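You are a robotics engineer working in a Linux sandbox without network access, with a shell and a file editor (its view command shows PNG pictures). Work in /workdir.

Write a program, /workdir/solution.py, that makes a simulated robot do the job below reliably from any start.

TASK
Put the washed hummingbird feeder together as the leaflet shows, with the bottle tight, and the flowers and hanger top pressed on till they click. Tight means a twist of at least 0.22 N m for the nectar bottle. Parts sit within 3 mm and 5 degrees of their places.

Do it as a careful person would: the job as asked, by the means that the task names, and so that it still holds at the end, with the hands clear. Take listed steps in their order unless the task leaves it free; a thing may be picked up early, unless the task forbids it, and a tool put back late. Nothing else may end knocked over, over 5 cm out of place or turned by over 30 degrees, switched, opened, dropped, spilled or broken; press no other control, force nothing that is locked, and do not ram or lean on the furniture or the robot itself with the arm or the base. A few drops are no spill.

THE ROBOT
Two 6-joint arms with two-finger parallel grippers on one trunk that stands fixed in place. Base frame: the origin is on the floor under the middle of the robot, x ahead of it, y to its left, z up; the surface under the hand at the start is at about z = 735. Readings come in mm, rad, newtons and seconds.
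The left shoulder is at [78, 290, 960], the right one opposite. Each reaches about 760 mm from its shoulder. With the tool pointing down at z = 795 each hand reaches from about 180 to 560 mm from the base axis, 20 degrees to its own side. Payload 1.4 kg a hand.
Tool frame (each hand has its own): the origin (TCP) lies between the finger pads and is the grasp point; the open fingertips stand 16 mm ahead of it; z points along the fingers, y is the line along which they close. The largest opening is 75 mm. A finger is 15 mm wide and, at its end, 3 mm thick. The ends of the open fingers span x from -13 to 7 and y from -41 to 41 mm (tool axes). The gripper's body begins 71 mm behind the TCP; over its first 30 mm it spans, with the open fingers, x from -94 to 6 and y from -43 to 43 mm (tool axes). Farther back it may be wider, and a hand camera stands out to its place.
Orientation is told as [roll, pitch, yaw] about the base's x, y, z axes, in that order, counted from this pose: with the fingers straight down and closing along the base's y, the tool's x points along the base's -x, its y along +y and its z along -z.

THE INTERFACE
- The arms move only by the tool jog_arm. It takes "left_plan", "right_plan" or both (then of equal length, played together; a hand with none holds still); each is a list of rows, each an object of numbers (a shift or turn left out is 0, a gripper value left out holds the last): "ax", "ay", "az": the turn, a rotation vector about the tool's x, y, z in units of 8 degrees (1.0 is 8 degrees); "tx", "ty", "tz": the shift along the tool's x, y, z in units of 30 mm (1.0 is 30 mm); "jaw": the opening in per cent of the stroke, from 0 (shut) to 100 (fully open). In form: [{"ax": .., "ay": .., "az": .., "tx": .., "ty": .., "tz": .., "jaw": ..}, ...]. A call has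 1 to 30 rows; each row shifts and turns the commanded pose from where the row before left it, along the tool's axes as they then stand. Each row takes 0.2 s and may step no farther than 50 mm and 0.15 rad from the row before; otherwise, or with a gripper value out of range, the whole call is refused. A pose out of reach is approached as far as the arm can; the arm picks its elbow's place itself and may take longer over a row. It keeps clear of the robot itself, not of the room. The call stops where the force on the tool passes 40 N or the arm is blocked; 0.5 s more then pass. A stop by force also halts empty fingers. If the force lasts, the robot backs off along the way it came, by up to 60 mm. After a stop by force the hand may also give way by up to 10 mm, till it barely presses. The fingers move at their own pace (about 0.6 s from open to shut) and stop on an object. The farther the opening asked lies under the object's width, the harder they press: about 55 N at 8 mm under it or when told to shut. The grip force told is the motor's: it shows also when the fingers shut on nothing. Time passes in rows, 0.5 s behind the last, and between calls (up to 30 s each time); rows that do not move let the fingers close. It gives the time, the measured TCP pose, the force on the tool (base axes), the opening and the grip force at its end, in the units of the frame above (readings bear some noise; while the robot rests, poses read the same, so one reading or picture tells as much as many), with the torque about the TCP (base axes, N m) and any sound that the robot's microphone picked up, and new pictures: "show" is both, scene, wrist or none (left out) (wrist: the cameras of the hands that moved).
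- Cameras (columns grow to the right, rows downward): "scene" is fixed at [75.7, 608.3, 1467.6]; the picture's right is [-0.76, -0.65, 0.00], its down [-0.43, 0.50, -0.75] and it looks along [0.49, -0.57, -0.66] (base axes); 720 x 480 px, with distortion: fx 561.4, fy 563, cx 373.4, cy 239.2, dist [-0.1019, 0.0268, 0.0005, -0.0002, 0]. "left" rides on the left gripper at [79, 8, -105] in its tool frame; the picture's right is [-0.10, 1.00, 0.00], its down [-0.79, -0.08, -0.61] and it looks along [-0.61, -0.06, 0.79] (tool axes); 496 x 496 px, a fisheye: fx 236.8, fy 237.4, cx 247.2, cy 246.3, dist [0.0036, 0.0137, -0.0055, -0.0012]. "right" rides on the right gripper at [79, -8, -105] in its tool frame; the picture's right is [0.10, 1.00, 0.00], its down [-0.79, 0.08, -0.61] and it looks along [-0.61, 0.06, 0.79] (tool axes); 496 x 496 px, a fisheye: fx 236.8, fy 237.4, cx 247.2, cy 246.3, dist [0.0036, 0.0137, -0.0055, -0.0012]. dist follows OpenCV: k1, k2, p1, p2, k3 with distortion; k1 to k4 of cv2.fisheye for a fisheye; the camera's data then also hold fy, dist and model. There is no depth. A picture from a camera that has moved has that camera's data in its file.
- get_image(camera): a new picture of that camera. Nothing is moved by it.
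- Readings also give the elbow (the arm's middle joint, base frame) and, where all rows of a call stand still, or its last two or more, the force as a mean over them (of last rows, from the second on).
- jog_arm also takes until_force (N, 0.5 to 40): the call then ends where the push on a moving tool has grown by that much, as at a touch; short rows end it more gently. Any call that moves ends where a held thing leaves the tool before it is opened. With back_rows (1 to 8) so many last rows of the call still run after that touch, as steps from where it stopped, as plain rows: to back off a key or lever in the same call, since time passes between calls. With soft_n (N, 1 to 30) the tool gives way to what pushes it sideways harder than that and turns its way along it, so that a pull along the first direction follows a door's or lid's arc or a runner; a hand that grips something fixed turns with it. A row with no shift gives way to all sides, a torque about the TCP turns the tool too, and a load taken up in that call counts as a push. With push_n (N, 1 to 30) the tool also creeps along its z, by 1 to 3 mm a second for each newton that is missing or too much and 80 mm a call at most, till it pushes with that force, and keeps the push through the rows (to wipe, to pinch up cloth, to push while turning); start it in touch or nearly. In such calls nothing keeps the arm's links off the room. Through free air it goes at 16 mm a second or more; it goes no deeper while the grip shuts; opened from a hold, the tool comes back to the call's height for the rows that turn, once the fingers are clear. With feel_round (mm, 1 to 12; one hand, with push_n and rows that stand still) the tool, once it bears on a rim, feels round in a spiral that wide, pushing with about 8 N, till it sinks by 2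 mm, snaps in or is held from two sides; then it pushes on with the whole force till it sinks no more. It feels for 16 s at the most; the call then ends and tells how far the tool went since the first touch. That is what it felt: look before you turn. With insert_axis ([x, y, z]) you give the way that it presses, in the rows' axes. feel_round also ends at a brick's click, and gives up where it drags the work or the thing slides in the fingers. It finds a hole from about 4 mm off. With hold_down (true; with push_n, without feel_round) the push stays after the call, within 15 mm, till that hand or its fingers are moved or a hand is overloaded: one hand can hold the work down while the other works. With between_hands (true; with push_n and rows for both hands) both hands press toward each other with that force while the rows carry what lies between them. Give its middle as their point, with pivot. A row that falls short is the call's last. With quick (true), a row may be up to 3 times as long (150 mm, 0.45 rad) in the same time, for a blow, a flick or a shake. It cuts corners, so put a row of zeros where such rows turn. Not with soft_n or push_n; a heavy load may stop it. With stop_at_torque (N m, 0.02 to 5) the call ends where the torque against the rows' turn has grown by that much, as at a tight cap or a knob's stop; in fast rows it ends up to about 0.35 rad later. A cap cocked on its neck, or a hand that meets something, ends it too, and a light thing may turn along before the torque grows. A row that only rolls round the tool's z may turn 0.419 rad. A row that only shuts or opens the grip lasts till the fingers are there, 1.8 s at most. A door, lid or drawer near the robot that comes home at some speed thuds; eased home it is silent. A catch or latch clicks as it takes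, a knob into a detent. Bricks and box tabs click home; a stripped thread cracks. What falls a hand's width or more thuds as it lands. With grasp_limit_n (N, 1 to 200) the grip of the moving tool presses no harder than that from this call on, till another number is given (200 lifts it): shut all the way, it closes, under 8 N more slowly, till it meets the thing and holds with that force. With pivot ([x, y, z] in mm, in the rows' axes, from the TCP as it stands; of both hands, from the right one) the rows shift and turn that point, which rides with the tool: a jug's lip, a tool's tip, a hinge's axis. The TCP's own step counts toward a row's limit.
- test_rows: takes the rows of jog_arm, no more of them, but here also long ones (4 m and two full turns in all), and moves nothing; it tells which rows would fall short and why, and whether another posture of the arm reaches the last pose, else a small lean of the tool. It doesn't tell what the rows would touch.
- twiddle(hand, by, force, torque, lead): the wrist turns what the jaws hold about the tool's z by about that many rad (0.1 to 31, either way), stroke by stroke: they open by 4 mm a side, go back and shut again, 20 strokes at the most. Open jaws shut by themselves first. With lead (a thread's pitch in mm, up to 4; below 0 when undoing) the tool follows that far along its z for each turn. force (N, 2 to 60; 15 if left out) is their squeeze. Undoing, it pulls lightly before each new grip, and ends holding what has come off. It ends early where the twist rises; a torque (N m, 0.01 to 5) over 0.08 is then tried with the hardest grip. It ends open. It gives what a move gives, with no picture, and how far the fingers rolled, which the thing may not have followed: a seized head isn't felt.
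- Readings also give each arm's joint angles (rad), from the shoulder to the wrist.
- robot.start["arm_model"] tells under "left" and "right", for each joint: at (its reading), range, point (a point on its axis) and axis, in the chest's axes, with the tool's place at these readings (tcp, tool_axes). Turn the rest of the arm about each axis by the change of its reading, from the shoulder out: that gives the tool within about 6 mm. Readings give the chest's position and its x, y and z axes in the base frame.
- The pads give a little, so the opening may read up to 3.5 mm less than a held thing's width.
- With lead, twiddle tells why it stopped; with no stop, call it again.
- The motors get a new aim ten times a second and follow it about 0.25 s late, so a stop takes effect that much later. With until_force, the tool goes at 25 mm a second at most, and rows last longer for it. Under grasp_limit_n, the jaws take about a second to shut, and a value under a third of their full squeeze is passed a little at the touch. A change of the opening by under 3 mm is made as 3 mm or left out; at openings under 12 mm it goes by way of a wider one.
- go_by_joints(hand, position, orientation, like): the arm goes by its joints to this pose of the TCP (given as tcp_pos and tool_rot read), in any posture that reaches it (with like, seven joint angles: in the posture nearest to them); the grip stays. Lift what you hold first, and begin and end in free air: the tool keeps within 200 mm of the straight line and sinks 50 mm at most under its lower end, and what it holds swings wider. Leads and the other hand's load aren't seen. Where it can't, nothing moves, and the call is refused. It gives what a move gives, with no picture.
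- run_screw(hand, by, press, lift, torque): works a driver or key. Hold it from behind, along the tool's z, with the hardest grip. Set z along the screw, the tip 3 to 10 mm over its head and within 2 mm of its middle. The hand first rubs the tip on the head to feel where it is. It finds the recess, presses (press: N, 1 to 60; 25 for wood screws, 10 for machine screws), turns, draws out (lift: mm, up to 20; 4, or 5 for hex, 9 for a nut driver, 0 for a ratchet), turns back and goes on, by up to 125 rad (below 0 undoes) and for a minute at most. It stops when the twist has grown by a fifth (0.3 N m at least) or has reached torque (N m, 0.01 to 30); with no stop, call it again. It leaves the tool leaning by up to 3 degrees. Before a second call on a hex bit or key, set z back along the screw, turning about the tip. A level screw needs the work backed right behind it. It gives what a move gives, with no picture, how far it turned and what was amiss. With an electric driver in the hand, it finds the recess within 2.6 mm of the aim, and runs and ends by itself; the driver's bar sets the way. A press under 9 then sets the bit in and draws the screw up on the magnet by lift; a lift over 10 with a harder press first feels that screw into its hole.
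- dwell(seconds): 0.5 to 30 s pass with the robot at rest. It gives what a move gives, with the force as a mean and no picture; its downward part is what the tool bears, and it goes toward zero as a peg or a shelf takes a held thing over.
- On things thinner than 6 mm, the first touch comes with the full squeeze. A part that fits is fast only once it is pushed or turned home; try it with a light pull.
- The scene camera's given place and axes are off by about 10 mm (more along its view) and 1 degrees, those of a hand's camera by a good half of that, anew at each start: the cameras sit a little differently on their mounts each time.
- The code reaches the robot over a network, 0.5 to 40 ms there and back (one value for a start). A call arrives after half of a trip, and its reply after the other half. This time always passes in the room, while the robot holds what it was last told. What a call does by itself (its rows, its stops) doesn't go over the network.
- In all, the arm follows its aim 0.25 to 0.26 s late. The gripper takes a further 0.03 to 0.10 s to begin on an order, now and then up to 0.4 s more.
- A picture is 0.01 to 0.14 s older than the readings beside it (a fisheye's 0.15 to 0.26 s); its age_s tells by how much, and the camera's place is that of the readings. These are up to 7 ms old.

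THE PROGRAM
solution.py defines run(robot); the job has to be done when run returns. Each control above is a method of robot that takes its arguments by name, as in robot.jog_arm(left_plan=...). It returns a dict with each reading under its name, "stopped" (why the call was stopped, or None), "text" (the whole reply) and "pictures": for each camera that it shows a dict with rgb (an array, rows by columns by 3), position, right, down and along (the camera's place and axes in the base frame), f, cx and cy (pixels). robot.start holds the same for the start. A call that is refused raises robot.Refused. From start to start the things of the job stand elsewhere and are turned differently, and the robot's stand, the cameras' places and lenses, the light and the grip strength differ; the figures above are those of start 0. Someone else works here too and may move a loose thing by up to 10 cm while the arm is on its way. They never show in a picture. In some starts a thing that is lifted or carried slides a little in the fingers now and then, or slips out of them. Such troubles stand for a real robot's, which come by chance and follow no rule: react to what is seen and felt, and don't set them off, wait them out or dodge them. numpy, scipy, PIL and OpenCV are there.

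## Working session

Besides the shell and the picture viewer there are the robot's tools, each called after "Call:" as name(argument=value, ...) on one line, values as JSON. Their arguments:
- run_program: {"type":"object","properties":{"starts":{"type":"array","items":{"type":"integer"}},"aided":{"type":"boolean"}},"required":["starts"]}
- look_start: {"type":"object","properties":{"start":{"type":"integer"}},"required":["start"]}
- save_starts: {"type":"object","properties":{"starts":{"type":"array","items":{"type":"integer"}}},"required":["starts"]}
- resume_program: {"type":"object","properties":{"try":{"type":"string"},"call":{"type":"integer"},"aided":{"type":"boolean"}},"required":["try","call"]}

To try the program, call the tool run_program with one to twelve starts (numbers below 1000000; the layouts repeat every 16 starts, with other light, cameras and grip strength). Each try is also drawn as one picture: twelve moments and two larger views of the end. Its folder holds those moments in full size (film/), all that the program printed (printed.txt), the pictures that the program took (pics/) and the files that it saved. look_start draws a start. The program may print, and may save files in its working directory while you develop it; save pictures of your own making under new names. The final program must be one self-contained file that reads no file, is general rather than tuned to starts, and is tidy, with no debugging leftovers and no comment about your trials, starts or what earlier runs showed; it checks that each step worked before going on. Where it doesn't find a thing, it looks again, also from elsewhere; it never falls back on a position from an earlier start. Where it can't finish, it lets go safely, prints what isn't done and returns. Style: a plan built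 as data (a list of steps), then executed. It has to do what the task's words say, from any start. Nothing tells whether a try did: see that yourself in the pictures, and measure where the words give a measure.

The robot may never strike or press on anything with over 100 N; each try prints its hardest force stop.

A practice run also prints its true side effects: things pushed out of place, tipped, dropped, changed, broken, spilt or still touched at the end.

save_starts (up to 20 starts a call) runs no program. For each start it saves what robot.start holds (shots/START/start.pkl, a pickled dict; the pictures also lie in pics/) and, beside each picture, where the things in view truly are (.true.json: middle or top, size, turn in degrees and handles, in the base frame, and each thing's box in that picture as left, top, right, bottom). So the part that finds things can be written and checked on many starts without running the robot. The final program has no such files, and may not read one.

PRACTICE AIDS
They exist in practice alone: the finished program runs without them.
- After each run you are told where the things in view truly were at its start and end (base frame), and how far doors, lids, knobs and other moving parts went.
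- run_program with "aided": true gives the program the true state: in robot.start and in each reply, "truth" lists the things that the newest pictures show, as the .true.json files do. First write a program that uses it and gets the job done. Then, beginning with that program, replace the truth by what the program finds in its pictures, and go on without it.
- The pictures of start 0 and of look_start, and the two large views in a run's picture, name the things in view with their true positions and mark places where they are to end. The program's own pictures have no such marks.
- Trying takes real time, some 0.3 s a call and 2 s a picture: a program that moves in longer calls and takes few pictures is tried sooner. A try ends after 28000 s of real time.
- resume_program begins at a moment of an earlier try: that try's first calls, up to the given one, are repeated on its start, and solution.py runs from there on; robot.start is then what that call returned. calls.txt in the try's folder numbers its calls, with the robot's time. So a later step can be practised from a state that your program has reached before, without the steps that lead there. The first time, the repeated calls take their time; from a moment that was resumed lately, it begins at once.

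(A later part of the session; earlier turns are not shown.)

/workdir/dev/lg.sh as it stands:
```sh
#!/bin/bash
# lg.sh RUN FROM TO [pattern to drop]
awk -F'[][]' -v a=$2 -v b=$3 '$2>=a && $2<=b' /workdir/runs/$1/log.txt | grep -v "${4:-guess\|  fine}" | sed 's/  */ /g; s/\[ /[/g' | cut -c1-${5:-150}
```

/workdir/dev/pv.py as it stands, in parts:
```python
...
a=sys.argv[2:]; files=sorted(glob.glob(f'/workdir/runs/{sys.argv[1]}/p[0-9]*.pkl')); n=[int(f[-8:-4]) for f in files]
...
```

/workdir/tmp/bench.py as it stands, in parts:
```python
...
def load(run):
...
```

```bash
cd /workdir; dev/lg.sh 056_start83 745 818 "guess\|  fine"; cut -d' ' -f1-5 tmp/mc1.txt | awk '{print $3}' | sort | uniq -c
```

```text
[750] follow flower 0.54 0.55 137 [0. -0.2 0.2 -0.3 -0.2 -0.1]
[750] at [-0.5 0.4 0.6 -0.3 -0.2 0.2]
[751] width 27.90 28.30
[752] width 27.60 28.30
[754] follow flower 0.54 0.54 129 [0.4 -0.8 1.1 0.3 0.6 1.4]
[756] feeder 0.50 1808 [-0.9 -2.5 -0.4 -1.1 -0.2 -0.2]
[756] follow flower 0.49 0.49 129 [0. 0. 0.1 0.1 -0.7 -0.2]
[756] enter 0 0 [1.4 2.6 27.8 0.8 -1. 0. ] [0.2 1.1 1.2]
[758] feeder 0.47 1749 [0.4 0.3 0. -0.3 -0.1 0.1]
[758] follow flower 0.59 0.58 128 [-0. -0.1 0. -0.3 0.2 -0.5]
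[758] enter 1 0 [-0.3 -0.6 12.3 0.1 0.5 -0. ] [-0.6 0.1 -0.4]
[760] feeder 0.47 1709 [-0.4 -0.7 -0.7 -0.3 -0.2 -0.1]
[760] follow flower 0.60 0.60 128 [-0. -0. -0. -0.1 0.1 0.1]
[760] enter 10 1 [1.9 0.3 9.2 -0.4 0.1 0. ] [0.4 1.1 4.9]
[762] feeder 0.46 1656 [-0.3 -0. 0.6 -0.2 -0.1 -0.1]
[762] follow flower 0.58 0.59 127 [0.1 0. 0.2 -0.2 -0.6 -0.1]
[762] enter 11 1 [0.7 -0.4 1.3 -0.7 -0.7 0. ] [0.5 0. 1.8]
[763] press [0.4 -1.4 5.8] [495.1 37.7 803.5]
[764] press [1.2 -0.5 7. ] [494.8 37.9 802.9]
[765] press [-3. 1.5 9.1] [494.1 38. 801.6]
[766] press [-1.9 1.4 12. ] [494.4 38.9 800.9]
[767] t=1506.2 left n=2 {} p=[492.7 37.9 799.4] F=[-1.9, 1.5, 14.9] M=[-0.06, -0.17, -0.04] w=27.6 stop=None {'heard': 'snap'}
[767] press [-1.9 1.5 14.9] [492.7 37.9 799.4]
[771] feeder 0.51 2014 [0.6 -0.6 0.5 -0.5 -0.4 -0.2]
[771] follow flower 0.67 0.67 124 [0.1 -0.3 0.3 -0.5 -1. 0.4]
[771] seated ('flower', 4) [0.1 -0.3 0.3 -0.5 -1. 0. ]
[771] ==== STEP set the bottle on the post t 1511.00 cpu 320 wall 2239
[771] leg bottle [300.1 -103.1 764.3] 91.58 right 2.75 0 [456.4 8.3 860.7] 21.58 69.83
[775] seen bottle [264.9 -46.4 765.5] 90.18 0.20 was -inf
[775] by edges bottle 0.15 247 [2.1 -0.3 3.2 2.2 -1.8 -5.3] 0.20
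[775] found [-35.5 57.7 -0.9 0.7 -1.2 -0.2]
[775] MISHAP the bottle lies otherwise than it seemed to
[775] ==== STEP set the bottle on the post t 1523.60 cpu 324 wall 2261
[775] leg bottle [264.7 -45.3 763.3] 90.18 right 2.84 0 [456.6 8.5 886.1] 21.22 74.83
[778] seen bottle [266.2 -46.4 765.9] 90.55 0.42 was -inf
[778] found [2. -1.2 0. -0.2 0.3 0.1]
[778] raw [-0.5 0.3 2.4]
[783] follow bottle 0.58 0.62 249 [0.3 -0.6 0.3 4. 1.4 -0. ]
[783] at [0.5 0.2 2.1 0.5 -0.7 -0.2]
[787] follow bottle 0.56 0.60 250 [-0.4 0.5 -0. 30.6 18. 0.3]
[787] at [-1.1 0.8 -0.7 -0.1 0.1 -0. ]
[788] width 55.20 55
[789] width 54.60 55
[791] follow bottle 0.62 0.63 238 [0.4 -0.5 0.2 -1.8 0. -0. ]
[793] feeder 0.53 848 [0.1 1.7 -1.2 0.2 0.1 -0.3]
[793] follow bottle 0.49 0.49 238 [-0. 0. 0. -0.3 0.2 -5.5]
[793] enter 0 0 [-10. -5.5 26.7 -1.1 1.4 0. ] [0.1 0. 0.5]
[795] feeder 0.48 755 [0.4 -0.4 0.4 -0. 0. -0.1]
[795] follow bottle 0.50 0.52 237 [-0. -0.1 0.1 -0.3 -0.1 15.5]
[795] enter 1 0 [2.5 3.1 21.8 0.3 -0.6 -0. ] [-0.2 0.7 -0.8]
[797] feeder 0.49 769 [-0.1 0.5 0.3 0.1 -0.1 0.1]
[797] follow bottle 0.44 0.43 238 [-0. 0. -0. 0.2 -0.1 14.4]
[797] enter 2 0 [-0.9 -1.2 12.8 0.3 -0.1 -0. ] [-1. 0. 0.]
[799] feeder 0.49 771 [0.2 0.2 -0.1 -0. -0. -0.1]
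[799] follow bottle 0.44 0.45 238 [-0.1 0.1 -0. 0. -0. 3.4]
[799] enter 3 0 [0.4 -0.7 15.2 0.3 -0.2 -0. ] [0.6 -0.2 -0.3]
[801] feeder 0.49 745 [-0.2 0.2 -0.1 0.1 -0. 0. ]
[801] follow bottle 0.37 0.43 238 [-0.6 0.9 -1. 0.6 0.7 -12.5]
[801] enter 10 1 [3.3 3.2 7.7 1.3 -0.9 -0. ] [-0.7 -0.3 0.9]
[803] feeder 0.49 742 [-3.5 -3.3 -0.3 -0.1 0.2 -0.3]
[803] follow bottle 0.38 0.43 237 [-0. -0.1 -0. -0. 0. -1.9]
[803] enter 11 1 [3.2 3.1 7.7 1.3 -1.1 -0. ] [-0.4 0.8 1.4]
[805] feeder 0.48 741 [-3.2 -4.3 0.3 -0.1 0.2 -0.1]
[805] follow bottle 0.39 0.45 237 [-0. -0.2 0.1 -0.1 -0.4 12.1]
[805] enter 12 1 [3.2 3. 7.7 1.2 -1. -0. ] [-0.2 1. 0.6]
[807] feeder 0.49 744 [-2.6 -2.8 -0.3 -0.1 -0.2 -0. ]
[807] follow bottle 0.40 0.47 238 [-0.1 -0.1 0.1 -0.1 0.1 -0.2]
[807] enter 13 1 [3. 2.7 7.9 1.1 -0.9 -0. ] [0.1 0.2 0.5]
[807] MISHAP the bottle pushes the feeder along
[807] ==== STEP set the bottle on the post t 1593.20 cpu 335 wall 2340
[810] follow bottle 0.28 0.61 239 [2.4 0.8 13.3 16.6 7.6 -2.1]
[810] seen hanger [182.9 -253.7 748.9] 20.67 0.09 was 0.32
[818] seen bottle [186. -193.5 789.2] 91.51 -0.07 was -inf
[818] by edges bottle 0.27 227 [2.9 19.4 8.8 -20.8 7.4 -10.6] -0.07
[818] drag bottle [186. -193.5 789.2] left inf [15. 70. 0.] 35.00 [-0.9 0.4 -0.2] [-1.19, 0.81, 1.39, 0.37, 0.29, -0.68] []
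[818] MISHAP the bottle is out of reach
[818] ==== STEP set the bottle on the post t 1624.50 cpu 376 wall 2467
[818] drag bottle [186. -193.5 789.2] left inf [15. 70. 0.] 35.00 [-0.9 0.4 -0.2] [-1.19, 0.81, 1.39, 0.37, 0.29, -0.68] []
[818] MISHAP the bottle is out of reach
[818] ==== STEP set the bottle on the post t 1624.50 cpu 376 wall 2468
[818] drag bottle [186. -193.5 789.2] left inf [15. 70. 0.] 35.00 [-0.9 0.4 -0.2] [-1.19, 0.81, 1.39, 0.37, 0.29, -0.68] []
[818] MISHAP the bottle is out of reach
[818] ==== STEP set the bottle on the post t 1624.50 cpu 376 wall 2469
[818] drag bottle [186. -193.5 789.2] left inf [15. 70. 0.] 35.00 [-0.9 0.4 -0.2] [-1.19, 0.81, 1.39, 0.37, 0.29, -0.68] []
[818] MISHAP the bottle is out of reach
[818] ==== STEP set the bottle on the post t 1624.50 cpu 377 wall 2470
     43 ok
```

View /workdir/runs/056_start83/film.png

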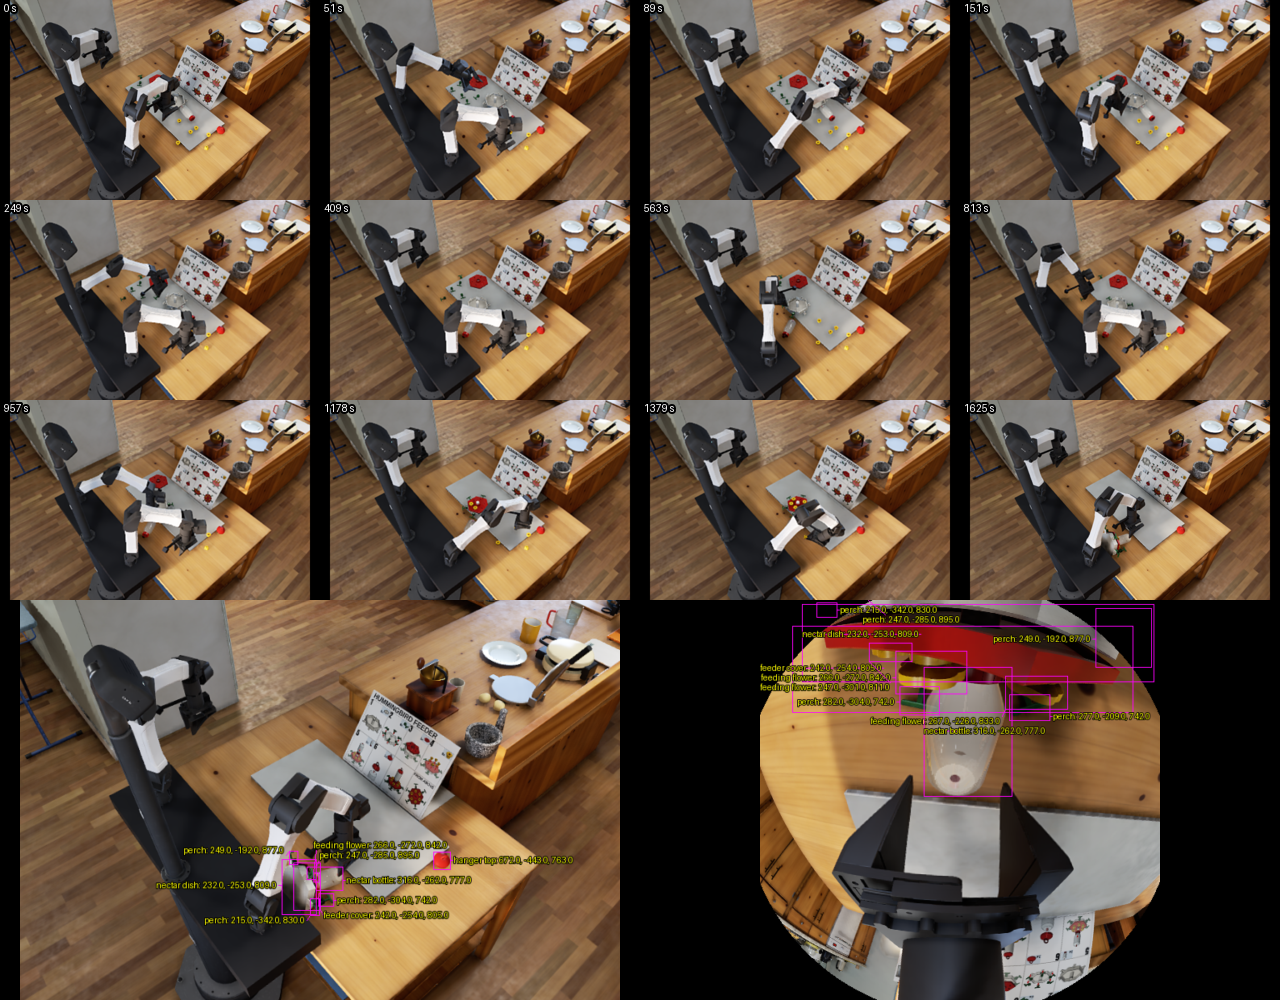

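```bash
cd /workdir; for r in runs/055_* runs/056_*; do echo -n "${r#runs/} "; grep -a -B4 "pulled" $r/log.txt | grep -a "feeder\|pulled" | sed 's/  */ /g; s/\[ /[/g' | awk '{printf "%s ", $0} /pulled/ {printf "\n     "}' | sed 's/\[[0-9]*\] //g' | cut -c1-140; echo; done | grep -v "^ *$"
```

```text
055_start67 
055_start68 feeder 0.65 1307 [-4.5 7.9 5.7 1.6 0.8 -0.2] pulled [0.2 -0.4 9.2 0.1 0.5 0. ] [-1.3 0.2 -2.5] 
055_start69 feeder 0.59 1439 [-1.6 0.1 0.2 0.1 -0.1 0.1] pulled [-4.3 2.5 19.1 -0.2 -0.7 0. ] [0.9 -0.5 -0.9] 
     feeder 0.56 1447 [-10.7 6.4 3.6 1.1 1.9 0.1] pulled [-0.3 0.4 9.4 1.6 1.5 -0. ] [0.3 -0.5 -2.2] 
055_start73 feeder 0.58 1431 [-8.7 -2.8 7.8 -0.6 1.8 0.3] pulled [0.5 -0.2 9.4 0.3 0.3 -0. ] [-0.5 -0.3 -2.7] 
055_start78 feeder 0.57 1410 [-6.2 -3.2 9.8 -0.7 1.4 -0.1] pulled [0.3 -0.7 9.3 0.9 0.4 -0. ] [-0.8 0.8 -3.1] 
055_start80 feeder 0.53 1919 [-0.2 0.2 0.6 0.1 -0.1 -0.1] pulled [-5.3 -4.9 17.6 1.9 -2.5 -0. ] [0.3 -0.6 -0.9] 
     feeder 0.53 1935 [-13.6 -9.8 5.1 -1.7 2.2 0.1] pulled [0.5 -0.1 8.8 -0.3 0.7 -0. ] [0.1 -0.3 -2.6] 
055_start81 feeder 0.55 1864 [-7.8 -5.5 3.9 -0.9 1.2 0.1] pulled [0. -0.1 8.8 0.1 0.3 -0. ] [-0.5 -0.7 -3.3] 
055_start82 feeder 0.55 1354 [-9.8 -6.8 3.1 -1.3 1.8 0.3] pulled [1.5 1.4 7.9 0.4 -0.6 -0. ] [-0.9 0.8 -2.3] 
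056_start83 
056_start84 feeder 0.61 1340 [-5.2 0.7 11.9 0.2 1.2 0.1] pulled [0.7 -0.1 9.1 -0.1 0.3 0. ] [-0.6 0.6 -2.6] 
056_start85 feeder 0.51 1296 [-8.5 6.4 4.1 1. 1.7 0.1] pulled [2.6 -3. 6.6 -0.2 -0.5 0. ] [-0.5 -1.1 -2.6] 
056_start86 feeder 0.56 1297 [-10.2 7.3 3.4 1.4 2. -0.2] pulled [2.9 -3. 6.3 -0.1 -0.5 -0. ] [0.1 -0.9 -2.3] 
056_start87 feeder 0.53 1342 [-8.5 -6.2 4.5 -1.3 1.7 0.2] pulled [1.3 1.1 7.8 0.2 -0.3 -0. ] [0.4 0. -2.8] 
056_start88 feeder 0.57 1238 [-8. 3.1 8.9 0.8 1.7 -0.1] pulled [0.5 -0. 8.9 -0.1 -0.7 -0. ] [-0.6 0.4 -2.7] 
056_start89 feeder 0.58 1301 [-6. -3.4 6.7 -0.4 1.1 0.1] pulled [0.5 0. 9.3 -0.2 0. 0. ] [-0.9 -0.6 -2.5] 
056_start90 feeder 0.44 308 [-8.3 -5.7 3.1 -1.3 2.2 0. ] pulled [2.5 0.3 9. 0. 0.5 -0. ] [0.9 0.2 -2.6] 
056_start91 feeder 0.57 1269 [0.5 0.4 1.2 -0. -0.1 -0.3] pulled [-13.3 7.1 16.9 -1.5 -0.3 -0. ] [0. -0.5 -0.8] 
     feeder 0.56 1240 [0.5 0.1 1. -0. -0.1 -0.4] pulled [-10.2 7.3 19.3 2.7 3. -0. ] [0.1 -0.2 0.2] 
     feeder 0.53 1167 [-12.6 8.1 6.2 1.7 2.5 -0.3] pulled [1. -0.7 8.9 0.8 1. -0. ] [0.4 0.2 -2.1] 
056_start92 feeder 0.53 1202 [-5.4 -3.7 5.5 -0.5 1.3 -0.1] pulled [0.4 -0.1 9.5 -0.5 0. 0. ] [0. 0. -2.6] 
056_start93 feeder 0.59 1272 [-3. -1.6 1.1 0.1 -0.2 0.1] pulled [-5.1 -4.4 17. 0.2 0.7 0. ] [0.7 0.6 -0.7] 
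     feeder 0.58 1273 [-4.2 -2.5 1.1 -0.1 -0.2 -0.1] pulled [-4.2 -3.9 16.8 0.1 0.3 -0. ] [-0.2 -0.4 -0.1] 
     feeder 0.59 2123 [-3.7 2.5 11.4 0.6 1.1 -0. ] pulled [0.4 -0.5 9.3 0.3 0.1 -0. ] [-0.7 0.9 -3.2] 
056_start95 feeder 0.49 985 [-5.2 -2.3 3.8 -0.4 1.2 -0.2] pulled [0.6 -0. 9.6 0.2 0.3 -0. ] [-0.8 -0.5 -2.6] 
```

```bash
cd /workdir; for s in 84 85 86 88 89 90 91 93 95; do echo == $s; grep -a MISHAP runs/056_start$s/log.txt | cut -c1-150; done
```

```text
== 84
[195] MISHAP the perch lies otherwise than it seemed to
[315] MISHAP the perch lies otherwise than it seemed to
[702] MISHAP the right arm stopped (stopped in row 1 (right hand): the arm was blocked (hand on something outside); the commanded pose is now the meas
[875] MISHAP the flower does not click
== 85
[92] MISHAP the dish lies otherwise than it seemed to
[622] MISHAP the flower pushes the feeder along
[725] MISHAP the bottle is gone from its place
[739] MISHAP the hanger lies otherwise than it seemed to
== 86
[541] MISHAP the flower lies otherwise than it seemed to
[591] MISHAP the flower lies otherwise than it seemed to
[656] MISHAP the flower lies otherwise than it seemed to
[770] MISHAP the bottle lies otherwise than it seemed to
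== 88
[69] MISHAP the perch lies otherwise than it seemed to
== 89
[564] MISHAP the flower is hidden
[567] MISHAP the flower is hidden
[570] MISHAP the flower is hidden
[660] MISHAP the flower lies otherwise than it seemed to
[761] MISHAP the flower lies otherwise than it seemed to
== 90
[70] MISHAP the flower lies otherwise than it seemed to
[551] MISHAP the left arm stopped (stopped in row 6 (left hand): the held thing left the tool; the commanded pose is now the measured one)
[572] MISHAP the left arm stopped (stopped in row 6 (left hand): the held thing left the tool; the commanded pose is now the measured one)
[1337] MISHAP the hanger pushes the feeder along
[1401] MISHAP the hanger does not go on
[1464] MISHAP the hanger does not go on
[1479] MISHAP the hanger lies otherwise than it seemed to
== 91
[722] MISHAP the bottle lies otherwise than it seemed to
[738] MISHAP the bottle is not where it should be
[739] MISHAP the left arm stopped (stopped in row 14 (left hand): the force on the tool passed its limit at 40 N (the readings are from after the stop
== 93
[349] MISHAP the perch lies otherwise than it seemed to
[714] MISHAP the flower does not click
[960] MISHAP the bottle pushes the feeder along
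== 95
[543] MISHAP the flower lies otherwise than it seemed to
[666] MISHAP the flower lies otherwise than it seemed to
```

```bash
cd /workdir; dev/lg.sh 056_start90 1285 1520 "guess\|  fine\|feeder 0\|follow\|press\|  at\|width\|raw"
```

```text
[1286] seen hanger [668. -234.2 765.3] 0.70 0.67 was -inf
[1286] found [-2.3 2.2 -0.1 0.1 -0.5 0. ]
[1303] enter 0 0 [-2.1 -1.2 24.5 -0.5 1. 0. ] [1.2 0.8 -0.4]
[1305] enter 1 0 [-1.8 2.8 18.3 0.4 2.2 -0. ] [0.2 0.3 -0.5]
[1307] enter 2 0 [-1. 0.9 14.6 0.7 2.3 -0. ] [-1.2 0.5 -0.6]
[1309] enter 3 0 [1.6 -1.4 18.4 0.4 2.1 -0. ] [-0.2 0.9 -0.1]
[1311] enter 4 0 [0.5 -1.6 15. 0.6 2. -0. ] [0.4 0.4 0. ]
[1313] enter 10 1 [2. 0.9 10.3 1.7 1.5 -0. ] [0.4 1.1 2.4]
[1315] enter 11 1 [-1.8 -1. 9.9 1.4 1.2 -0. ] [-0.3 -0.6 2.6]
[1317] enter 12 1 [-1.8 -1.7 10.1 1.3 1.5 -0. ] [0.3 0.5 1.3]
[1319] enter 13 1 [0.6 0.2 9.5 1.4 1.8 -0. ] [0.4 -0.7 1.1]
[1321] enter 14 1 [0.7 0. 8.9 1.3 0.9 -0. ] [0.7 -0.6 0.8]
[1323] enter 15 1 [-2.6 -1.3 10.1 1.2 1.8 -0. ] [-0.3 1. 2. ]
[1325] enter 16 1 [-1.7 -0.3 10.2 1.3 1.7 -0. ] [-0.7 -0.2 1.4]
[1327] enter 17 1 [0.4 0.8 9. 1.2 1.5 0. ] [0.4 -0.1 0.9]
[1329] enter 18 1 [-1.3 -0.9 10. 1.3 1.7 -0. ] [-0.5 -0.2 1. ]
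[1331] enter 19 1 [-0.8 -2.8 10.2 0.8 1.8 -0. ] [0.1 0.2 2.7]
[1333] enter 20 1 [-2.6 0.1 11.8 -0.4 4.2 -0. ] [-0.1 -0.3 1.5]
[1335] enter 21 1 [2.3 -0.9 11.6 -0.2 -0.6 0. ] [0. -0.2 2.2]
[1337] enter 22 1 [-0.1 -2.4 10.9 0.2 -0.6 0. ] [-0.6 1. 2.1]
[1337] MISHAP the hanger pushes the feeder along
[1337] ==== STEP click the hanger top onto the bottle t 2333.30 cpu 400 wall 2954
[1348] seen hanger [492.7 -310.8 756.3] 0.99 0.63 was -inf
[1348] leg hanger [492.5 -310.8 756.7] 0.99 right 2.41 0 [463.4 15.1 930.7] 24.01 25.09
[1351] seen hanger [493.2 -308.3 755.7] 1.00 0.76 was -inf
[1351] found [-0.8 2.9 0. -1.2 -0.3 0. ]
[1367] enter 0 0 [0.3 -0.6 34.3 0.5 -1.1 0. ] [0.1 -0.5 -1. ]
[1369] enter 1 0 [-1.1 0.7 11.5 -0.6 1.3 -0. ] [0.6 0.6 1. ]
[1371] enter 2 0 [-0.7 0.2 12.1 -0.8 1.4 -0. ] [0.1 0.6 -0.7]
[1373] enter 3 0 [0.1 -0.2 14.2 -0.8 1. -0. ] [0.3 -0.1 -0.1]
[1375] enter 10 1 [1.1 -0.6 10.6 -0.4 0.4 -0. ] [1.8 1.4 2.1]
[1377] enter 11 1 [-0.5 0.3 12.3 -0.7 1.1 -0. ] [0.1 0.7 1.9]
[1379] enter 12 1 [-1.4 1.7 11.2 -0.8 5.4 -0. ] [-0.4 0.7 1.9]
[1381] enter 13 1 [0.4 0.5 11.5 0.3 0.2 -0. ] [-0.3 1.2 2.6]
[1383] enter 14 1 [1.9 -0.6 11.9 0.2 0.2 -0. ] [0.1 0.5 2. ]
[1385] enter 15 1 [-1.4 -0.8 11.2 -0.1 -0.3 0. ] [0.2 0.1 1.8]
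[1387] enter 16 1 [2.2 -1.3 11.8 0.1 -0.1 0. ] [0.3 0.1 2.2]
[1389] enter 17 1 [-1.4 -0.1 11.3 -0.6 -0.2 0. ] [0.2 -0.3 2.6]
[1391] enter 18 1 [-0.4 -0.2 11.9 -0.9 -0.1 0. ] [0.7 0.1 2.6]
[1393] enter 19 1 [3.4 -2.1 11.8 -0.4 0.2 -0. ] [0.4 1. 1.7]
[1395] enter 20 1 [1.8 0.8 11.7 -0.4 0.1 -0. ] [0.3 0.7 3. ]
[1397] enter 21 1 [0.8 -0.4 11.5 -0.2 0.2 -0. ] [-0.6 0. 2.6]
[1399] enter 22 1 [1.4 2.1 11.5 -0.4 0.4 -0. ] [-0.3 0.8 2.1]
[1401] enter 23 1 [-1.9 1. 11.1 -0.8 0. 0. ] [0.1 -0.4 1. ]
[1401] MISHAP the hanger does not go on
[1401] ==== STEP click the hanger top onto the bottle t 2480.30 cpu 421 wall 3066
[1411] seen hanger [491.2 -313.4 756.2] 1.14 0.54 was -inf
[1411] leg hanger [490.9 -313.5 757.1] 1.14 right 3.06 0 [467.2 13.5 929.9] 23.86 24.89
[1414] seen hanger [492.8 -311.5 755.7] 1.02 0.69 was -inf
[1414] found [0.9 3.1 -0.4 -1.7 -0.1 0. ]
[1432] enter 0 0 [8.6 -4.9 31.9 0. 0.7 -0. ] [-1.4 -0.1 -0.6]
[1434] enter 1 0 [-1.6 0.3 11.5 -0. 0.8 -0. ] [0.3 0. 0.8]
[1436] enter 2 0 [-0.1 0.1 15.5 -0.2 0.7 -0. ] [1. 1.2 0.6]
[1438] enter 10 1 [0.9 0.8 10.5 0.7 0.2 0. ] [0.9 0.1 1.7]
[1440] enter 11 1 [-1.7 0.2 10.5 -1.3 5.5 -0. ] [-0.8 1.6 2.5]
[1442] enter 12 1 [6.1 4.8 11.2 2.1 -5.7 0. ] [-0.9 -0.2 1.5]
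[1444] enter 13 1 [-2.3 0.1 10.4 -0.4 0.1 -0. ] [1.3 0.7 2.7]
[1446] enter 14 1 [1. -1.5 10.1 -1.5 1.1 -0. ] [0.9 0.3 0.5]
[1448] enter 15 1 [3.7 3. 10.6 -0.6 0.7 -0. ] [1. 0.7 1.6]
[1450] enter 16 1 [-1.4 0.8 10.4 -1.7 5.6 -0. ] [0.2 0.3 0.9]
[1452] enter 17 1 [3.2 3.8 11.3 0.9 -5.9 0. ] [1.5 0.8 2.4]
[1454] enter 18 1 [0.5 -0.4 10.5 0.4 0.6 -0. ] [-0.3 1.3 0.9]
[1456] enter 19 1 [0.5 -0.9 10.8 -0.7 1.7 -0. ] [0.8 0.9 0.1]
[1458] enter 20 1 [1.2 0.2 11.2 -0.7 1.6 -0. ] [0.3 1.6 2.5]
[1460] enter 21 1 [0.6 0.7 11.1 -0.7 1.5 -0. ] [0.1 0.9 1.8]
[1462] enter 22 1 [1. 0.8 11.1 -0.8 1.3 -0. ] [-0.3 1.1 0.3]
[1464] enter 23 1 [-1.1 1.2 11. -0.4 1.5 -0. ] [0.6 1.3 1.7]
[1464] MISHAP the hanger does not go on
[1464] ==== STEP click the hanger top onto the bottle t 2629.50 cpu 440 wall 3176
[1474] seen hanger [338.7 249.5 761.5] 0.83 0.68 was -inf
[1474] leg hanger [343.9 262.4 759.4] 0.83 left 1.41 0 [466.4 23.9 931.2] 24.28 25.43
[1479] seen hanger [338.1 247. 756.3] 0.22 0.71 was -inf
[1479] found [-6. -15.1 -2.9 -0.2 -0.6 0. ]
[1479] MISHAP the hanger lies otherwise than it seemed to
[1479] ==== STEP click the hanger top onto the bottle t 2675.90 cpu 452 wall 3209
[1479] leg hanger [337.8 247.3 756.6] 0.22 left 2.24 0 [467.5 23.2 931.7] 19.85 20.43
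[1482] seen hanger [338.1 247. 756.4] 0.16 0.66 was -inf
[1482] found [0.3 -0.3 -0.1 0.2 -0.1 -0. ]
[1492] enter 0 0 [-2.9 -2.7 33.4 0.1 -0.3 0. ] [-1.8 -0.2 0. ]
[1494] enter 1 0 [-0.6 -0.5 10.8 0.1 0.3 -0. ] [1.8 -0.3 -0.6]
[1496] enter 2 0 [0.6 1.3 14.3 0.3 0.5 -0. ] [0.2 -0.9 0.3]
[1498] enter 3 0 [-0.8 1.3 15.7 0.4 0.5 -0. ] [1.4 0.2 0.3]
[1500] enter 4 0 [1. -1.4 17.4 0.3 0.5 -0. ] [0.4 0. 0.4]
[1502] enter 10 1 [-1.9 -0.2 10.4 -0. -0.3 0. ] [1.3 1.1 2.1]
[1504] enter 11 1 [1.4 -0.4 11.1 0.7 0.7 -0. ] [0.3 0.1 1.7]
[1506] enter 12 1 [0.2 0.2 4.9 0.7 0.9 -0. ] [1.3 -0.7 -0.9]
[1514] t=2744.9 left n=2 {} p=[465.5 25.2 923.5] F=[0.6, -1.3, 21.5] M=[0.13, 0.03, 0.0] w=54.3 stop=None {'heard': 'snap'}
[1518] seated ('hanger', 0) [-0. -0.1 -0.1 0.8 0.5 -0. ]
```

```bash
cd /workdir; dev/lg.sh 056_start91 715 760 "guess\|  fine" 220
```

```text
[717] seen bottle [301.4 245.5 767.9] 89.59 0.62 was -inf
[717] ==== STEP set the bottle on the post t 1458.00 cpu 293 wall 2149
[717] leg bottle [306.1 255.4 763.1] 89.59 left 1.85 0 [461.3 -11. 888.7] 39.59 49.70
[722] seen bottle [299.8 241.4 763. ] 90.57 0.31 was -inf
[722] found [-6.1 -13.9 -0.2 -0.9 0.5 -0.2]
[722] MISHAP the bottle lies otherwise than it seemed to
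[722] ==== STEP set the bottle on the post t 1475.70 cpu 296 wall 2167
[722] leg bottle [299.9 241.5 763.5] 90.57 left 2.23 0 [461.3 -10.9 887.4] 30.57 59.70
[725] seen bottle [299.6 241.6 762.8] 91.48 0.38 was -inf
[725] found [-0.1 0.2 -0.1 -0.8 0.5 -0.2]
[725] raw [-0. -0.1 -1. ]
[732] follow bottle 0.56 0.57 250 [0.3 0.3 -0.1 2.2 4.6 -0.1]
[732] at [1.3 0.5 -0.8 -0.2 0.1 0.1]
[733] width 54.10 55
[734] width 53.40 55
[736] follow bottle 0.54 0.54 223 [-0.3 -0. -0.1 -2.5 -4.6 0.1]
[738] feeder 0.53 1143 [-1.6 -1.6 -0.8 -0.9 -0.3 0.1]
[738] follow bottle 0.18 0.17 234 [1.9 2.4 2.4 0.3 0.8 -11.8]
[738] MISHAP the bottle is not where it should be
[738] ==== STEP set the bottle on the post t 1504.30 cpu 301 wall 2202
[739] t=1508.6 left n=24 {} p=[415.1 116.6 861.2] F=[0.1, 0.6, -1.1] M=[-0.01, 0.01, -0.01] w=53.0 stop=stopped in row 14 (left hand): the force on the tool passed its limit at 40 N (the readings are from after the stop)
[739] MISHAP the left arm stopped (stopped in row 14 (left hand): the force on the tool passed its limit at 40 N (the readings are from after the stop); the commanded pose is now the measured one)
[739] ==== STEP set the bottle on the post t 1508.60 cpu 301 wall 2204
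[742] follow bottle 0.13 0.18 235 [3.1 -3.6 -0.5 -0.7 -0.1 0.5]
[742] seen bottle [291.2 239. 780.2] 67.17 0.05 was 0.38
[748] seen bottle [282.5 239.1 761.2] 93.46 0.31 was -inf
[748] leg bottle [283.3 239.1 765.6] 93.46 left 2.43 0 [463.5 -11.3 880.5] 28.46 65.43
[751] seen bottle [283.3 239.2 763.3] 93.17 0.39 was -inf
[751] found [0.1 -0. -0.2 -0.1 -0.3 -0.4]
[751] raw [-0.1 -0.1 -2. ]
[755] follow bottle 0.58 0.60 251 [0.4 -0.1 -0.1 0.8 0.5 -0.1]
[755] at [0.6 -0.1 -1.4 0.1 0.6 -0.2]
[756] width 54.10 55
[757] width 53.40 55
[759] follow bottle 0.50 0.53 222 [0.2 -0.4 -0. 0.6 -0.8 -0.2]
```

```bash
cd /workdir; cat tmp/ins.py | head -30; export OMP_NUM_THREADS=1 OPENBLAS_NUM_THREADS=1; python3 tmp/ins.py 056_start90 | tail -60 | cut -c1-120; ls runs/056_start91/v07[34]*; cat dev/pv.py
```

```text
import pickle,numpy as np,re,sys,glob
np.set_printoptions(precision=1,suppress=True,linewidth=200)
def R(a): a=np.radians(a); return np.array([[np.cos(a),-np.sin(a)],[np.sin(a),np.cos(a)]])
for run in sys.argv[1:]:
    kind=None; eps=[]
    for l in open(f'runs/{run}/log.txt'):
        c=int(l[1:l.index(']')]) if l.startswith('[') else 0
        m=re.search(r'leg (\w+)',l)
        if m: kind=m.group(1)
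        m=re.search(r'enter (\d+) (\d) \[([^\]]*)\] \[([^\]]*)\]',l)
        if m and kind in('flower','perch'):
            if m.group(1)=='0': eps.append((kind,c,[]))
            g=np.array(m.group(3).split(),float); F=np.array(m.group(4).split(),float)
            d=pickle.load(open(f'runs/{run}/p{c:04d}.pkl','rb')); tr=d['truth']; hand=d['hand'][:3,3]
            base=[t for t in tr if ('cover' if kind=='flower' else 'dish') in t['name']]
            if not base: continue
            base=base[0]
            p=min([t for t in tr if kind in t['name']],key=lambda t:np.linalg.norm(np.subtract(t['centre'],hand)*[1,1,3]))
            off=0.6 if kind=='flower' else 12.3
            pc=np.array(p['centre'][:2])-R(p['yaw'])@[off,0]
            pegs=np.array(base['centre'][:2])+np.array([R(base['yaw']+60*k+(0 if kind=='flower' else 0))@[47 if kind=='flower' else 80,0] for k in range(6)])
            e=pc-pegs; e=e[np.argmin(np.linalg.norm(e,axis=1))]
            h=p['foot_top_z'][0]-base['foot_top_z'][0]-(10.1 if kind=='flower' else 3.1)
            s=d['pose'][:3,3]-np.r_[pc,p['centre'][2]]; s=-(d['pose'][:3,3]-hand); u=s[:2]/np.linalg.norm(s[:2]); B=np.array([u,[-u[1],u[0]]])
            eps[-1][2].append(np.r_[int(m.group(2)),B@g[:2],g[2],B@e,h,F[2],d['arm']=='left',np.degrees(np.arctan2(np.linalg.norm(s[:2]),-s[2]))])
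    for kind,c,r in eps:
        if not r: continue
        r=np.array(r); t=r[r[:,0]==1]; n=r[(r[:,0]==0)]
        f=lambda a:(a[:,1:4]-a[:,4:7]).mean(0) if len(a) else None
        print(run[-1],kind,c,'L' if r[0,8] else 'R','sight',round(r[0,9]),'n',len(n),len(t),'bel-true hover',f(n),'try',f(t),'last bel',r[-1,1:4],'true',r[-1,4:7],'F',r[-1,7])
0 perch 223 L sight 61 n 3 2 bel-true hover [-0.8  0.2  0.3] try [ 0.5 -0.3  0.6] last bel [0.6 0.3 7. ] true [-0.5  0.7
0 perch 281 L sight 61 n 2 1 bel-true hover [-0.9  0.   0.2] try [-0.4  0.   0.4] last bel [-0.4  0.2  5.3] true [0.  0.
0 perch 334 L sight 28 n 2 1 bel-true hover [ 0.7 -0.6 -0.2] try [ 0.1 -0.2  0.5] last bel [ 0.1 -0.4  5.4] true [ 0.  -
0 perch 362 L sight 62 n 2 1 bel-true hover [-2.1  0.5  1.6] try [-2.   0.4  1.8] last bel [-1.4 -0.6  5.7] true [ 0.6 -
0 perch 414 L sight 62 n 2 2 bel-true hover [-1.9  0.2  1.5] try [-0.5 -0.2  1.2] last bel [0.8 0.1 7.4] true [ 0.  -0.2
0 perch 498 R sight 40 n 3 1 bel-true hover [ 0.7  0.9 -0.2] try [-0.8  0.2  0.3] last bel [-0.3 -0.5  7.2] true [ 0.4 -
0 flower 625 L sight 34 n 5 2 bel-true hover [ 0.3 -0.3  0.7] try [ 0.3 -0.4  0.8] last bel [ 0.4 -0.2  1.5] true [0.2 0
0 flower 665 L sight 37 n 4 1 bel-true hover [0.6 0.6 0.7] try [0.4 0.5 0.2] last bel [0.5 0.2 1.1] true [ 0.1 -0.3  0.9
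0 flower 699 R sight 40 n 3 1 bel-true hover [-0.9  0.5  1.1] try [-0.5  0.7  0.7] last bel [-0.3  0.1  1.6] true [ 0.1 
0 flower 732 R sight 64 n 5 1 bel-true hover [-0.7 -0.1  0.8] try [-0.3 -0.2  0.6] last bel [ 0.3 -0.3  1.5] true [ 0.6 
0 flower 771 R sight 64 n 5 2 bel-true hover [-0.9 -0.1  0.7] try [-0.6  0.2  0.2] last bel [ 0.7 -0.3  4.9] true [ 0.8 
0 flower 840 L sight 20 n 3 4 bel-true hover [ 0.1 -0.1  0.4] try [-0.6  0.6  0.8] last bel [-0.   0.2  1.2] true [ 1.1 
runs/056_start91/v0732_9.jpg
runs/056_start91/v0736_0.jpg
"""pv.py RUN call call ... : montage of the program's pictures"""
import sys,pickle,glob,cv2,numpy as np
sys.path.insert(0,'/workdir/dev'); import dbg
a=sys.argv[2:]; files=sorted(glob.glob(f'/workdir/runs/{sys.argv[1]}/p[0-9]*.pkl')); n=[int(f[-8:-4]) for f in files]
pick=[]
for x in a:
    lo,hi=(x.split('-')+[x])[:2]; pick+=[f for f,k in zip(files,n) if int(lo)<=k<=int(hi)]
ims=[]
for f in pick:
    im=np.ascontiguousarray(pickle.load(open(f,'rb'))['picture']['rgb'][:400,:,::-1]); cv2.putText(im,f[-8:-4],(5,20),0,.6,(0,255,255),2); ims.append(im)
dbg.grid(ims,min(3,len(ims)))
```

```bash
cd /workdir; export OMP_NUM_THREADS=1 OPENBLAS_NUM_THREADS=1; cat > tmp/hg.py <<'E'
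import pickle,numpy as np,re,sys
np.set_printoptions(precision=1,suppress=True,linewidth=200)
for run in sys.argv[1:]:
    kind=None; eps=[]
    for l in open(f'runs/{run}/log.txt'):
        c=int(l[1:l.index(']')]) if l.startswith('[') else 0
        m=re.search(r'leg (\w+)',l)
        if m: kind=m.group(1)
        m=re.search(r'enter (\d+) (\d) \[([^\]]*)\] \[([^\]]*)\]',l)
        if m and kind=='hanger':
            if m.group(1)=='0': eps.append((c,[]))
            g=np.array(m.group(3).split(),float); F=np.array(m.group(4).split(),float)
            d=pickle.load(open(f'runs/{run}/p{c:04d}.pkl','rb')); tr={t['name']:t for t in d['truth']}
            if 'hanger top' not in tr or 'nectar bottle' not in tr: continue
            h,b=tr['hanger top'],tr['nectar bottle']; e=np.subtract(h['centre'],b['centre'])-(0,0,77)
            s=d['hand'][:3,3]-d['pose'][:3,3]; u=s[:2]/np.linalg.norm(s[:2]); B=np.array([u,[-u[1],u[0]]])
            eps[-1][1].append(np.r_[int(m.group(2)),B@g[:2],g[2],B@e[:2],e[2],F[2],h['tilt'],b['tilt'],d['arm']=='left',np.degrees(np.arctan2(np.linalg.norm(s[:2]),-s[2]))])
    for c,r in eps:
        r=np.array(r); t=r[r[:,0]==1]; n=r[r[:,0]==0]
        f=lambda a:(a[:,1:4]-a[:,4:7]).mean(0) if len(a) else None
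        print(run,c,'L' if r[0,10] else 'R','sight',round(r[0,11]),'n',len(n),len(t),'bel-true hover',f(n),'try',f(t),'last true',r[-1,4:7])
        if len(sys.argv)==2: print(r[:,:10])
E
python3 tmp/hg.py 056_start90; python3 tmp/hg.py $(cd runs; ls -d 055_* 056_*); python3 dev/pv.py 056_start91 736-742
```

```text
056_start90 1303 R sight 74 n 5 13 bel-true hover [ 0.2  0.5 -0.6] try [ 1.2 -1.1 -1.1] last true [-0.8  0.6 11. ]
[[ 0.  -2.4  0.4 24.5 -2.2  0.5 25.  -0.4  0.   0. ]
 [ 0.   0.3  3.3 18.3 -0.3  2.8 19.  -0.5  1.   0. ]
 [ 0.  -0.2  1.3 14.6 -0.8  0.6 15.  -0.6  1.   0. ]
 [ 0.   0.4 -2.1 18.4  0.3 -2.8 19.  -0.1  1.   0. ]
 [ 0.  -0.6 -1.6 15.  -0.5 -2.2 16.   0.   1.   0. ]
 [ 1.   2.1 -0.6 10.3  0.6  0.8 12.   2.4  3.   0. ]
 [ 1.  -2.   0.3  9.9 -4.4  0.9 11.   2.6  3.   0. ]
 [ 1.  -2.5 -0.2 10.1 -4.4  0.9 11.   1.3  3.   0. ]
 [ 1.   0.6 -0.2  9.5 -0.8  0.6 11.   1.1  2.   0. ]
 [ 1.   0.5 -0.4  8.9 -1.6  1.3 10.   0.8  3.   0. ]
 [ 1.  -2.8  0.6 10.1 -4.4  0.9 12.   2.   2.   0. ]
 [ 1.  -1.5  0.8 10.2 -3.8  1.7 12.   1.4  2.   0. ]
 [ 1.   0.8  0.4  9.  -1.6  1.3 10.   0.9  2.   0. ]
 [ 1.  -1.6  0.1 10.  -4.4  0.9 11.   1.   2.   0. ]
 [ 1.  -2.4 -1.7 10.2 -4.2 -0.5 12.   2.7  2.   0. ]
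 [ 1.  -2.   1.7 11.8  1.3  1.6 12.   1.5  2.   0. ]
 [ 1.   1.3 -2.1 11.6  2.2 -0.4 12.   2.2  6.   0. ]
 [ 1.  -1.6 -1.8 10.9 -0.8  0.6 11.   2.1  6.   0. ]]
056_start90 1367 R sight 66 n 4 14 bel-true hover [ 0.  -2.6 -0.2] try [-0.8 -1.7 -0.2] last true [ 0.5  2.2 11. ]
[[ 0.  -0.2 -0.7 34.3 -0.9  2.  34.  -1.   2.   0. ]
 [ 0.  -0.4  1.2 11.5 -0.4  4.2 12.   1.   1.   0. ]
 [ 0.  -0.4  0.6 12.1 -0.2  2.8 12.  -0.7  1.   0. ]
 [ 0.  -0.1 -0.2 14.2  0.5  2.2 15.  -0.1  1.   0. ]
 [ 1.   0.5 -1.2 10.6 -0.1  1.4 11.   2.1  0.   0. ]
 [ 1.  -0.2  0.6 12.3  1.8  3.7 12.   1.9  0.   0. ]
 [ 1.   0.   2.2 11.2  2.6  3.1 12.   1.9  0.   0. ]
 [ 1.   0.6  0.1 11.5  0.5  2.2 12.   2.6  5.   0. ]
 [ 1.   1.1 -1.7 11.9  0.6  0.8 12.   2.   5.   0. ]
 [ 1.  -1.6  0.3 11.2 -0.8  0.6 11.   1.8  5.   0. ]
 [ 1.   0.9 -2.4 11.8  1.4  0.2 12.   2.2  5.   0. ]
 [ 1.  -1.2  0.8 11.3 -0.2  1.4 11.   2.6  5.   0. ]
 [ 1.  -0.4  0.1 11.9  0.6  0.8 12.   2.6  5.   0. ]
 [ 1.   1.3 -3.8 11.8  2.3 -1.9 12.   1.7  5.   0. ]
 [ 1.   1.9 -0.5 11.7  2.7  1.7 12.   3.   5.   0. ]
 [ 1.   0.4 -0.8 11.5  1.3  1.6 12.   2.6  5.   0. ]
 [ 1.   2.4  0.8 11.5  3.3  2.5 12.   2.1  5.   0. ]
 [ 1.  -0.9  2.  11.1  0.5  2.2 11.   1.   5.   0. ]]
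056_start90 1432 R sight 64 n 3 14 bel-true hover [ 0.2 -2.5 -1.4] try [ 0.4 -2.2 -1. ] last true [-0.5  3.6 12. ]
[[ 0.   2.1 -9.7 31.9  1.7 -7.9 33.  -0.6  0.   0. ]
 [ 0.  -0.9  1.4 11.5 -1.2  4.3 13.   0.8  1.   0. ]
 [ 0.   0.   0.1 15.5  0.1  2.8 17.   0.6  1.   0. ]
 [ 1.   1.2 -0.1 10.5  0.8  2.1 12.   1.7  1.   0. ]
 [ 1.  -1.   1.4 10.5  0.8  2.1 12.   2.5  0.   0. ]
 [ 1.   7.7 -1.1 11.2  4.3  2.7 12.   1.5  6.   0. ]
 [ 1.  -1.5  1.8 10.4 -2.6  4.4 12.   2.7  1.   0. ]
 [ 1.  -0.4 -1.8 10.1  0.7  0.7 10.   0.5  1.   0. ]
 [ 1.   4.7 -0.7 10.6  4.4  2.6 12.   1.6  1.   0. ]
 [ 1.  -0.4  1.6 10.4  1.5  2.8 12.   0.9  1.   0. ]
 [ 1.   5.   0.3 11.3  1.4  1.4 12.   2.4  6.   0. ]
 [ 1.   0.  -0.6 10.5 -1.3  1.5 12.   0.9  0.   0. ]
 [ 1.  -0.3 -1.  10.8  0.1  1.4 11.   0.1  0.   0. ]
 [ 1.   1.  -0.8 11.2  1.5  1.3 12.   2.5  0.   0. ]
 [ 1.   0.9  0.  11.1  0.8  2.1 12.   1.8  0.   0. ]
 [ 1.   1.3 -0.2 11.1  0.8  2.1 12.   0.3  0.   0. ]
 [ 1.   0.2  1.6 11.  -0.5  3.6 12.   1.7  1.   0. ]]
056_start90 1492 L sight 57 n 5 3 bel-true hover [ 1.7  0.6 -0.9] try [ 1.   0.2 -0.5] last true [0. 0. 5.]
[[ 0.  -0.5 -3.9 33.4 -2.5 -4.7 35.   0.   0.   0. ]
 [ 0.  -0.1 -0.8 10.8 -1.5 -1.3 12.  -0.6  0.   0. ]
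 [ 0.  -0.4  1.4 14.3 -2.1  0.9 15.   0.3  0.   0. ]
 [ 0.  -1.4  0.5 15.7 -2.8  0.2 16.   0.3  0.   0. ]
 [ 0.   1.7 -0.4 17.4 -0.1 -1.4 18.   0.4  0.   0. ]
 [ 1.  -1.3 -1.4 10.4 -3.7 -1.8 12.   2.1  1.   0. ]
 [ 1.   1.3  0.6 11.1  0.8  0.6 11.   1.7  0.   0. ]
 [ 1.   0.   0.3  4.9  0.   0.   5.  -0.9  0.   0. ]]
055_start68 1437 R sight 61 n 3 1 bel-true hover [-0.1 -0.3  0.6] try [-0.1  0.1  0.6] last true [ 0.8 -0.6  1. ]
055_start69 1153 L sight 63 n 3 1 bel-true hover [1.3 0.2 0.3] try [ 1.5 -0.2  0.1] last true [0. 0. 5.]
055_start73 1195 R sight 60 n 3 1 bel-true hover [ 0.9 -0.1  1.1] try [1.  0.6 1.1] last true [-0.6 -0.8  1. ]
055_start78 1016 R sight 61 n 3 4 bel-true hover [ 0.7 -1.  -0.8] try [ 1.6 -1.2 -0.6] last true [-0.2  1.4  9. ]
055_start80 1105 R sight 64 n 3 1 bel-true hover [ 0.9  0.5 -0.7] try [ 0.6  0.3 -0.4] last true [0. 0. 2.]
055_start81 1118 R sight 55 n 3 1 bel-true hover [ 0.1  0.3 -0.3] try [-0.1 -0.2  0.5] last true [0. 0. 3.]
055_start82 1216 R sight 66 n 3 12 bel-true hover [ 0.3  0.3 -0.3] try [ 0.3 -0.2 -0.6] last true [-2.1 -0.7  8. ]
056_start84 1365 R sight 61 n 5 1 bel-true hover [ 0.9 -0.3  0.1] try [ 1.  -0.3 -0.1] last true [0. 0. 4.]
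056_start85 1186 R sight 62 n 4 1 bel-true hover [ 2.1 -0.4 -1.3] try [ 1.7  0.7 -1.3] last true [-0.7 -0.7  5. ]
056_start86 1219 R sight 64 n 5 1 bel-true hover [ 0.8 -0.4 -0.5] try [ 0.8 -0.6 -0.1] last true [-0.9  0.5  1. ]
056_start87 1221 R sight 62 n 4 13 bel-true hover [-0.8 -0.6 -0.6] try [-1.3 -0.7 -0.4] last true [1.4 0.3 1. ]
056_start88 1086 R sight 61 n 3 1 bel-true hover [ 0.9  0.2 -0.6] try [ 0.3 -0.6 -0.1] last true [-0.8  0.6  4. ]
056_start89 1243 R sight 57 n 3 1 bel-true hover [ 0.8 -0.1 -0.1] try [ 0.4 -0.3  0. ] last true [0. 0. 1.]
056_start90 1303 R sight 74 n 5 13 bel-true hover [ 0.2  0.5 -0.6] try [ 1.2 -1.1 -1.1] last true [-0.8  0.6 11. ]
056_start90 1367 R sight 66 n 4 14 bel-true hover [ 0.  -2.6 -0.2] try [-0.8 -1.7 -0.2] last true [ 0.5  2.2 11. ]
056_start90 1432 R sight 64 n 3 14 bel-true hover [ 0.2 -2.5 -1.4] try [ 0.4 -2.2 -1. ] last true [-0.5  3.6 12. ]
056_start90 1492 L sight 57 n 5 3 bel-true hover [ 1.7  0.6 -0.9] try [ 1.   0.2 -0.5] last true [0. 0. 5.]
056_start91 1197 R sight 70 n 5 5 bel-true hover [ 1.3  0.9 -0.9] try [-0.6  0.5 -0.1] last true [-2.2  0.6  6. ]
056_start92 1101 R sight 65 n 3 2 bel-true hover [0.1 0.8 0.3] try [-0.1 -0.2  0.4] last true [-0.8  0.6  5. ]
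056_start93 1376 R sight 59 n 3 1 bel-true hover [ 0.6 -0.4 -0.1] try [ 0.3 -0.5  0. ] last true [0. 0. 1.]
056_start95 1322 R sight 56 n 3 1 bel-true hover [ 0.2 -0.  -0. ] try [0.9 0.6 0.6] last true [-0.6 -0.8  1. ]
```

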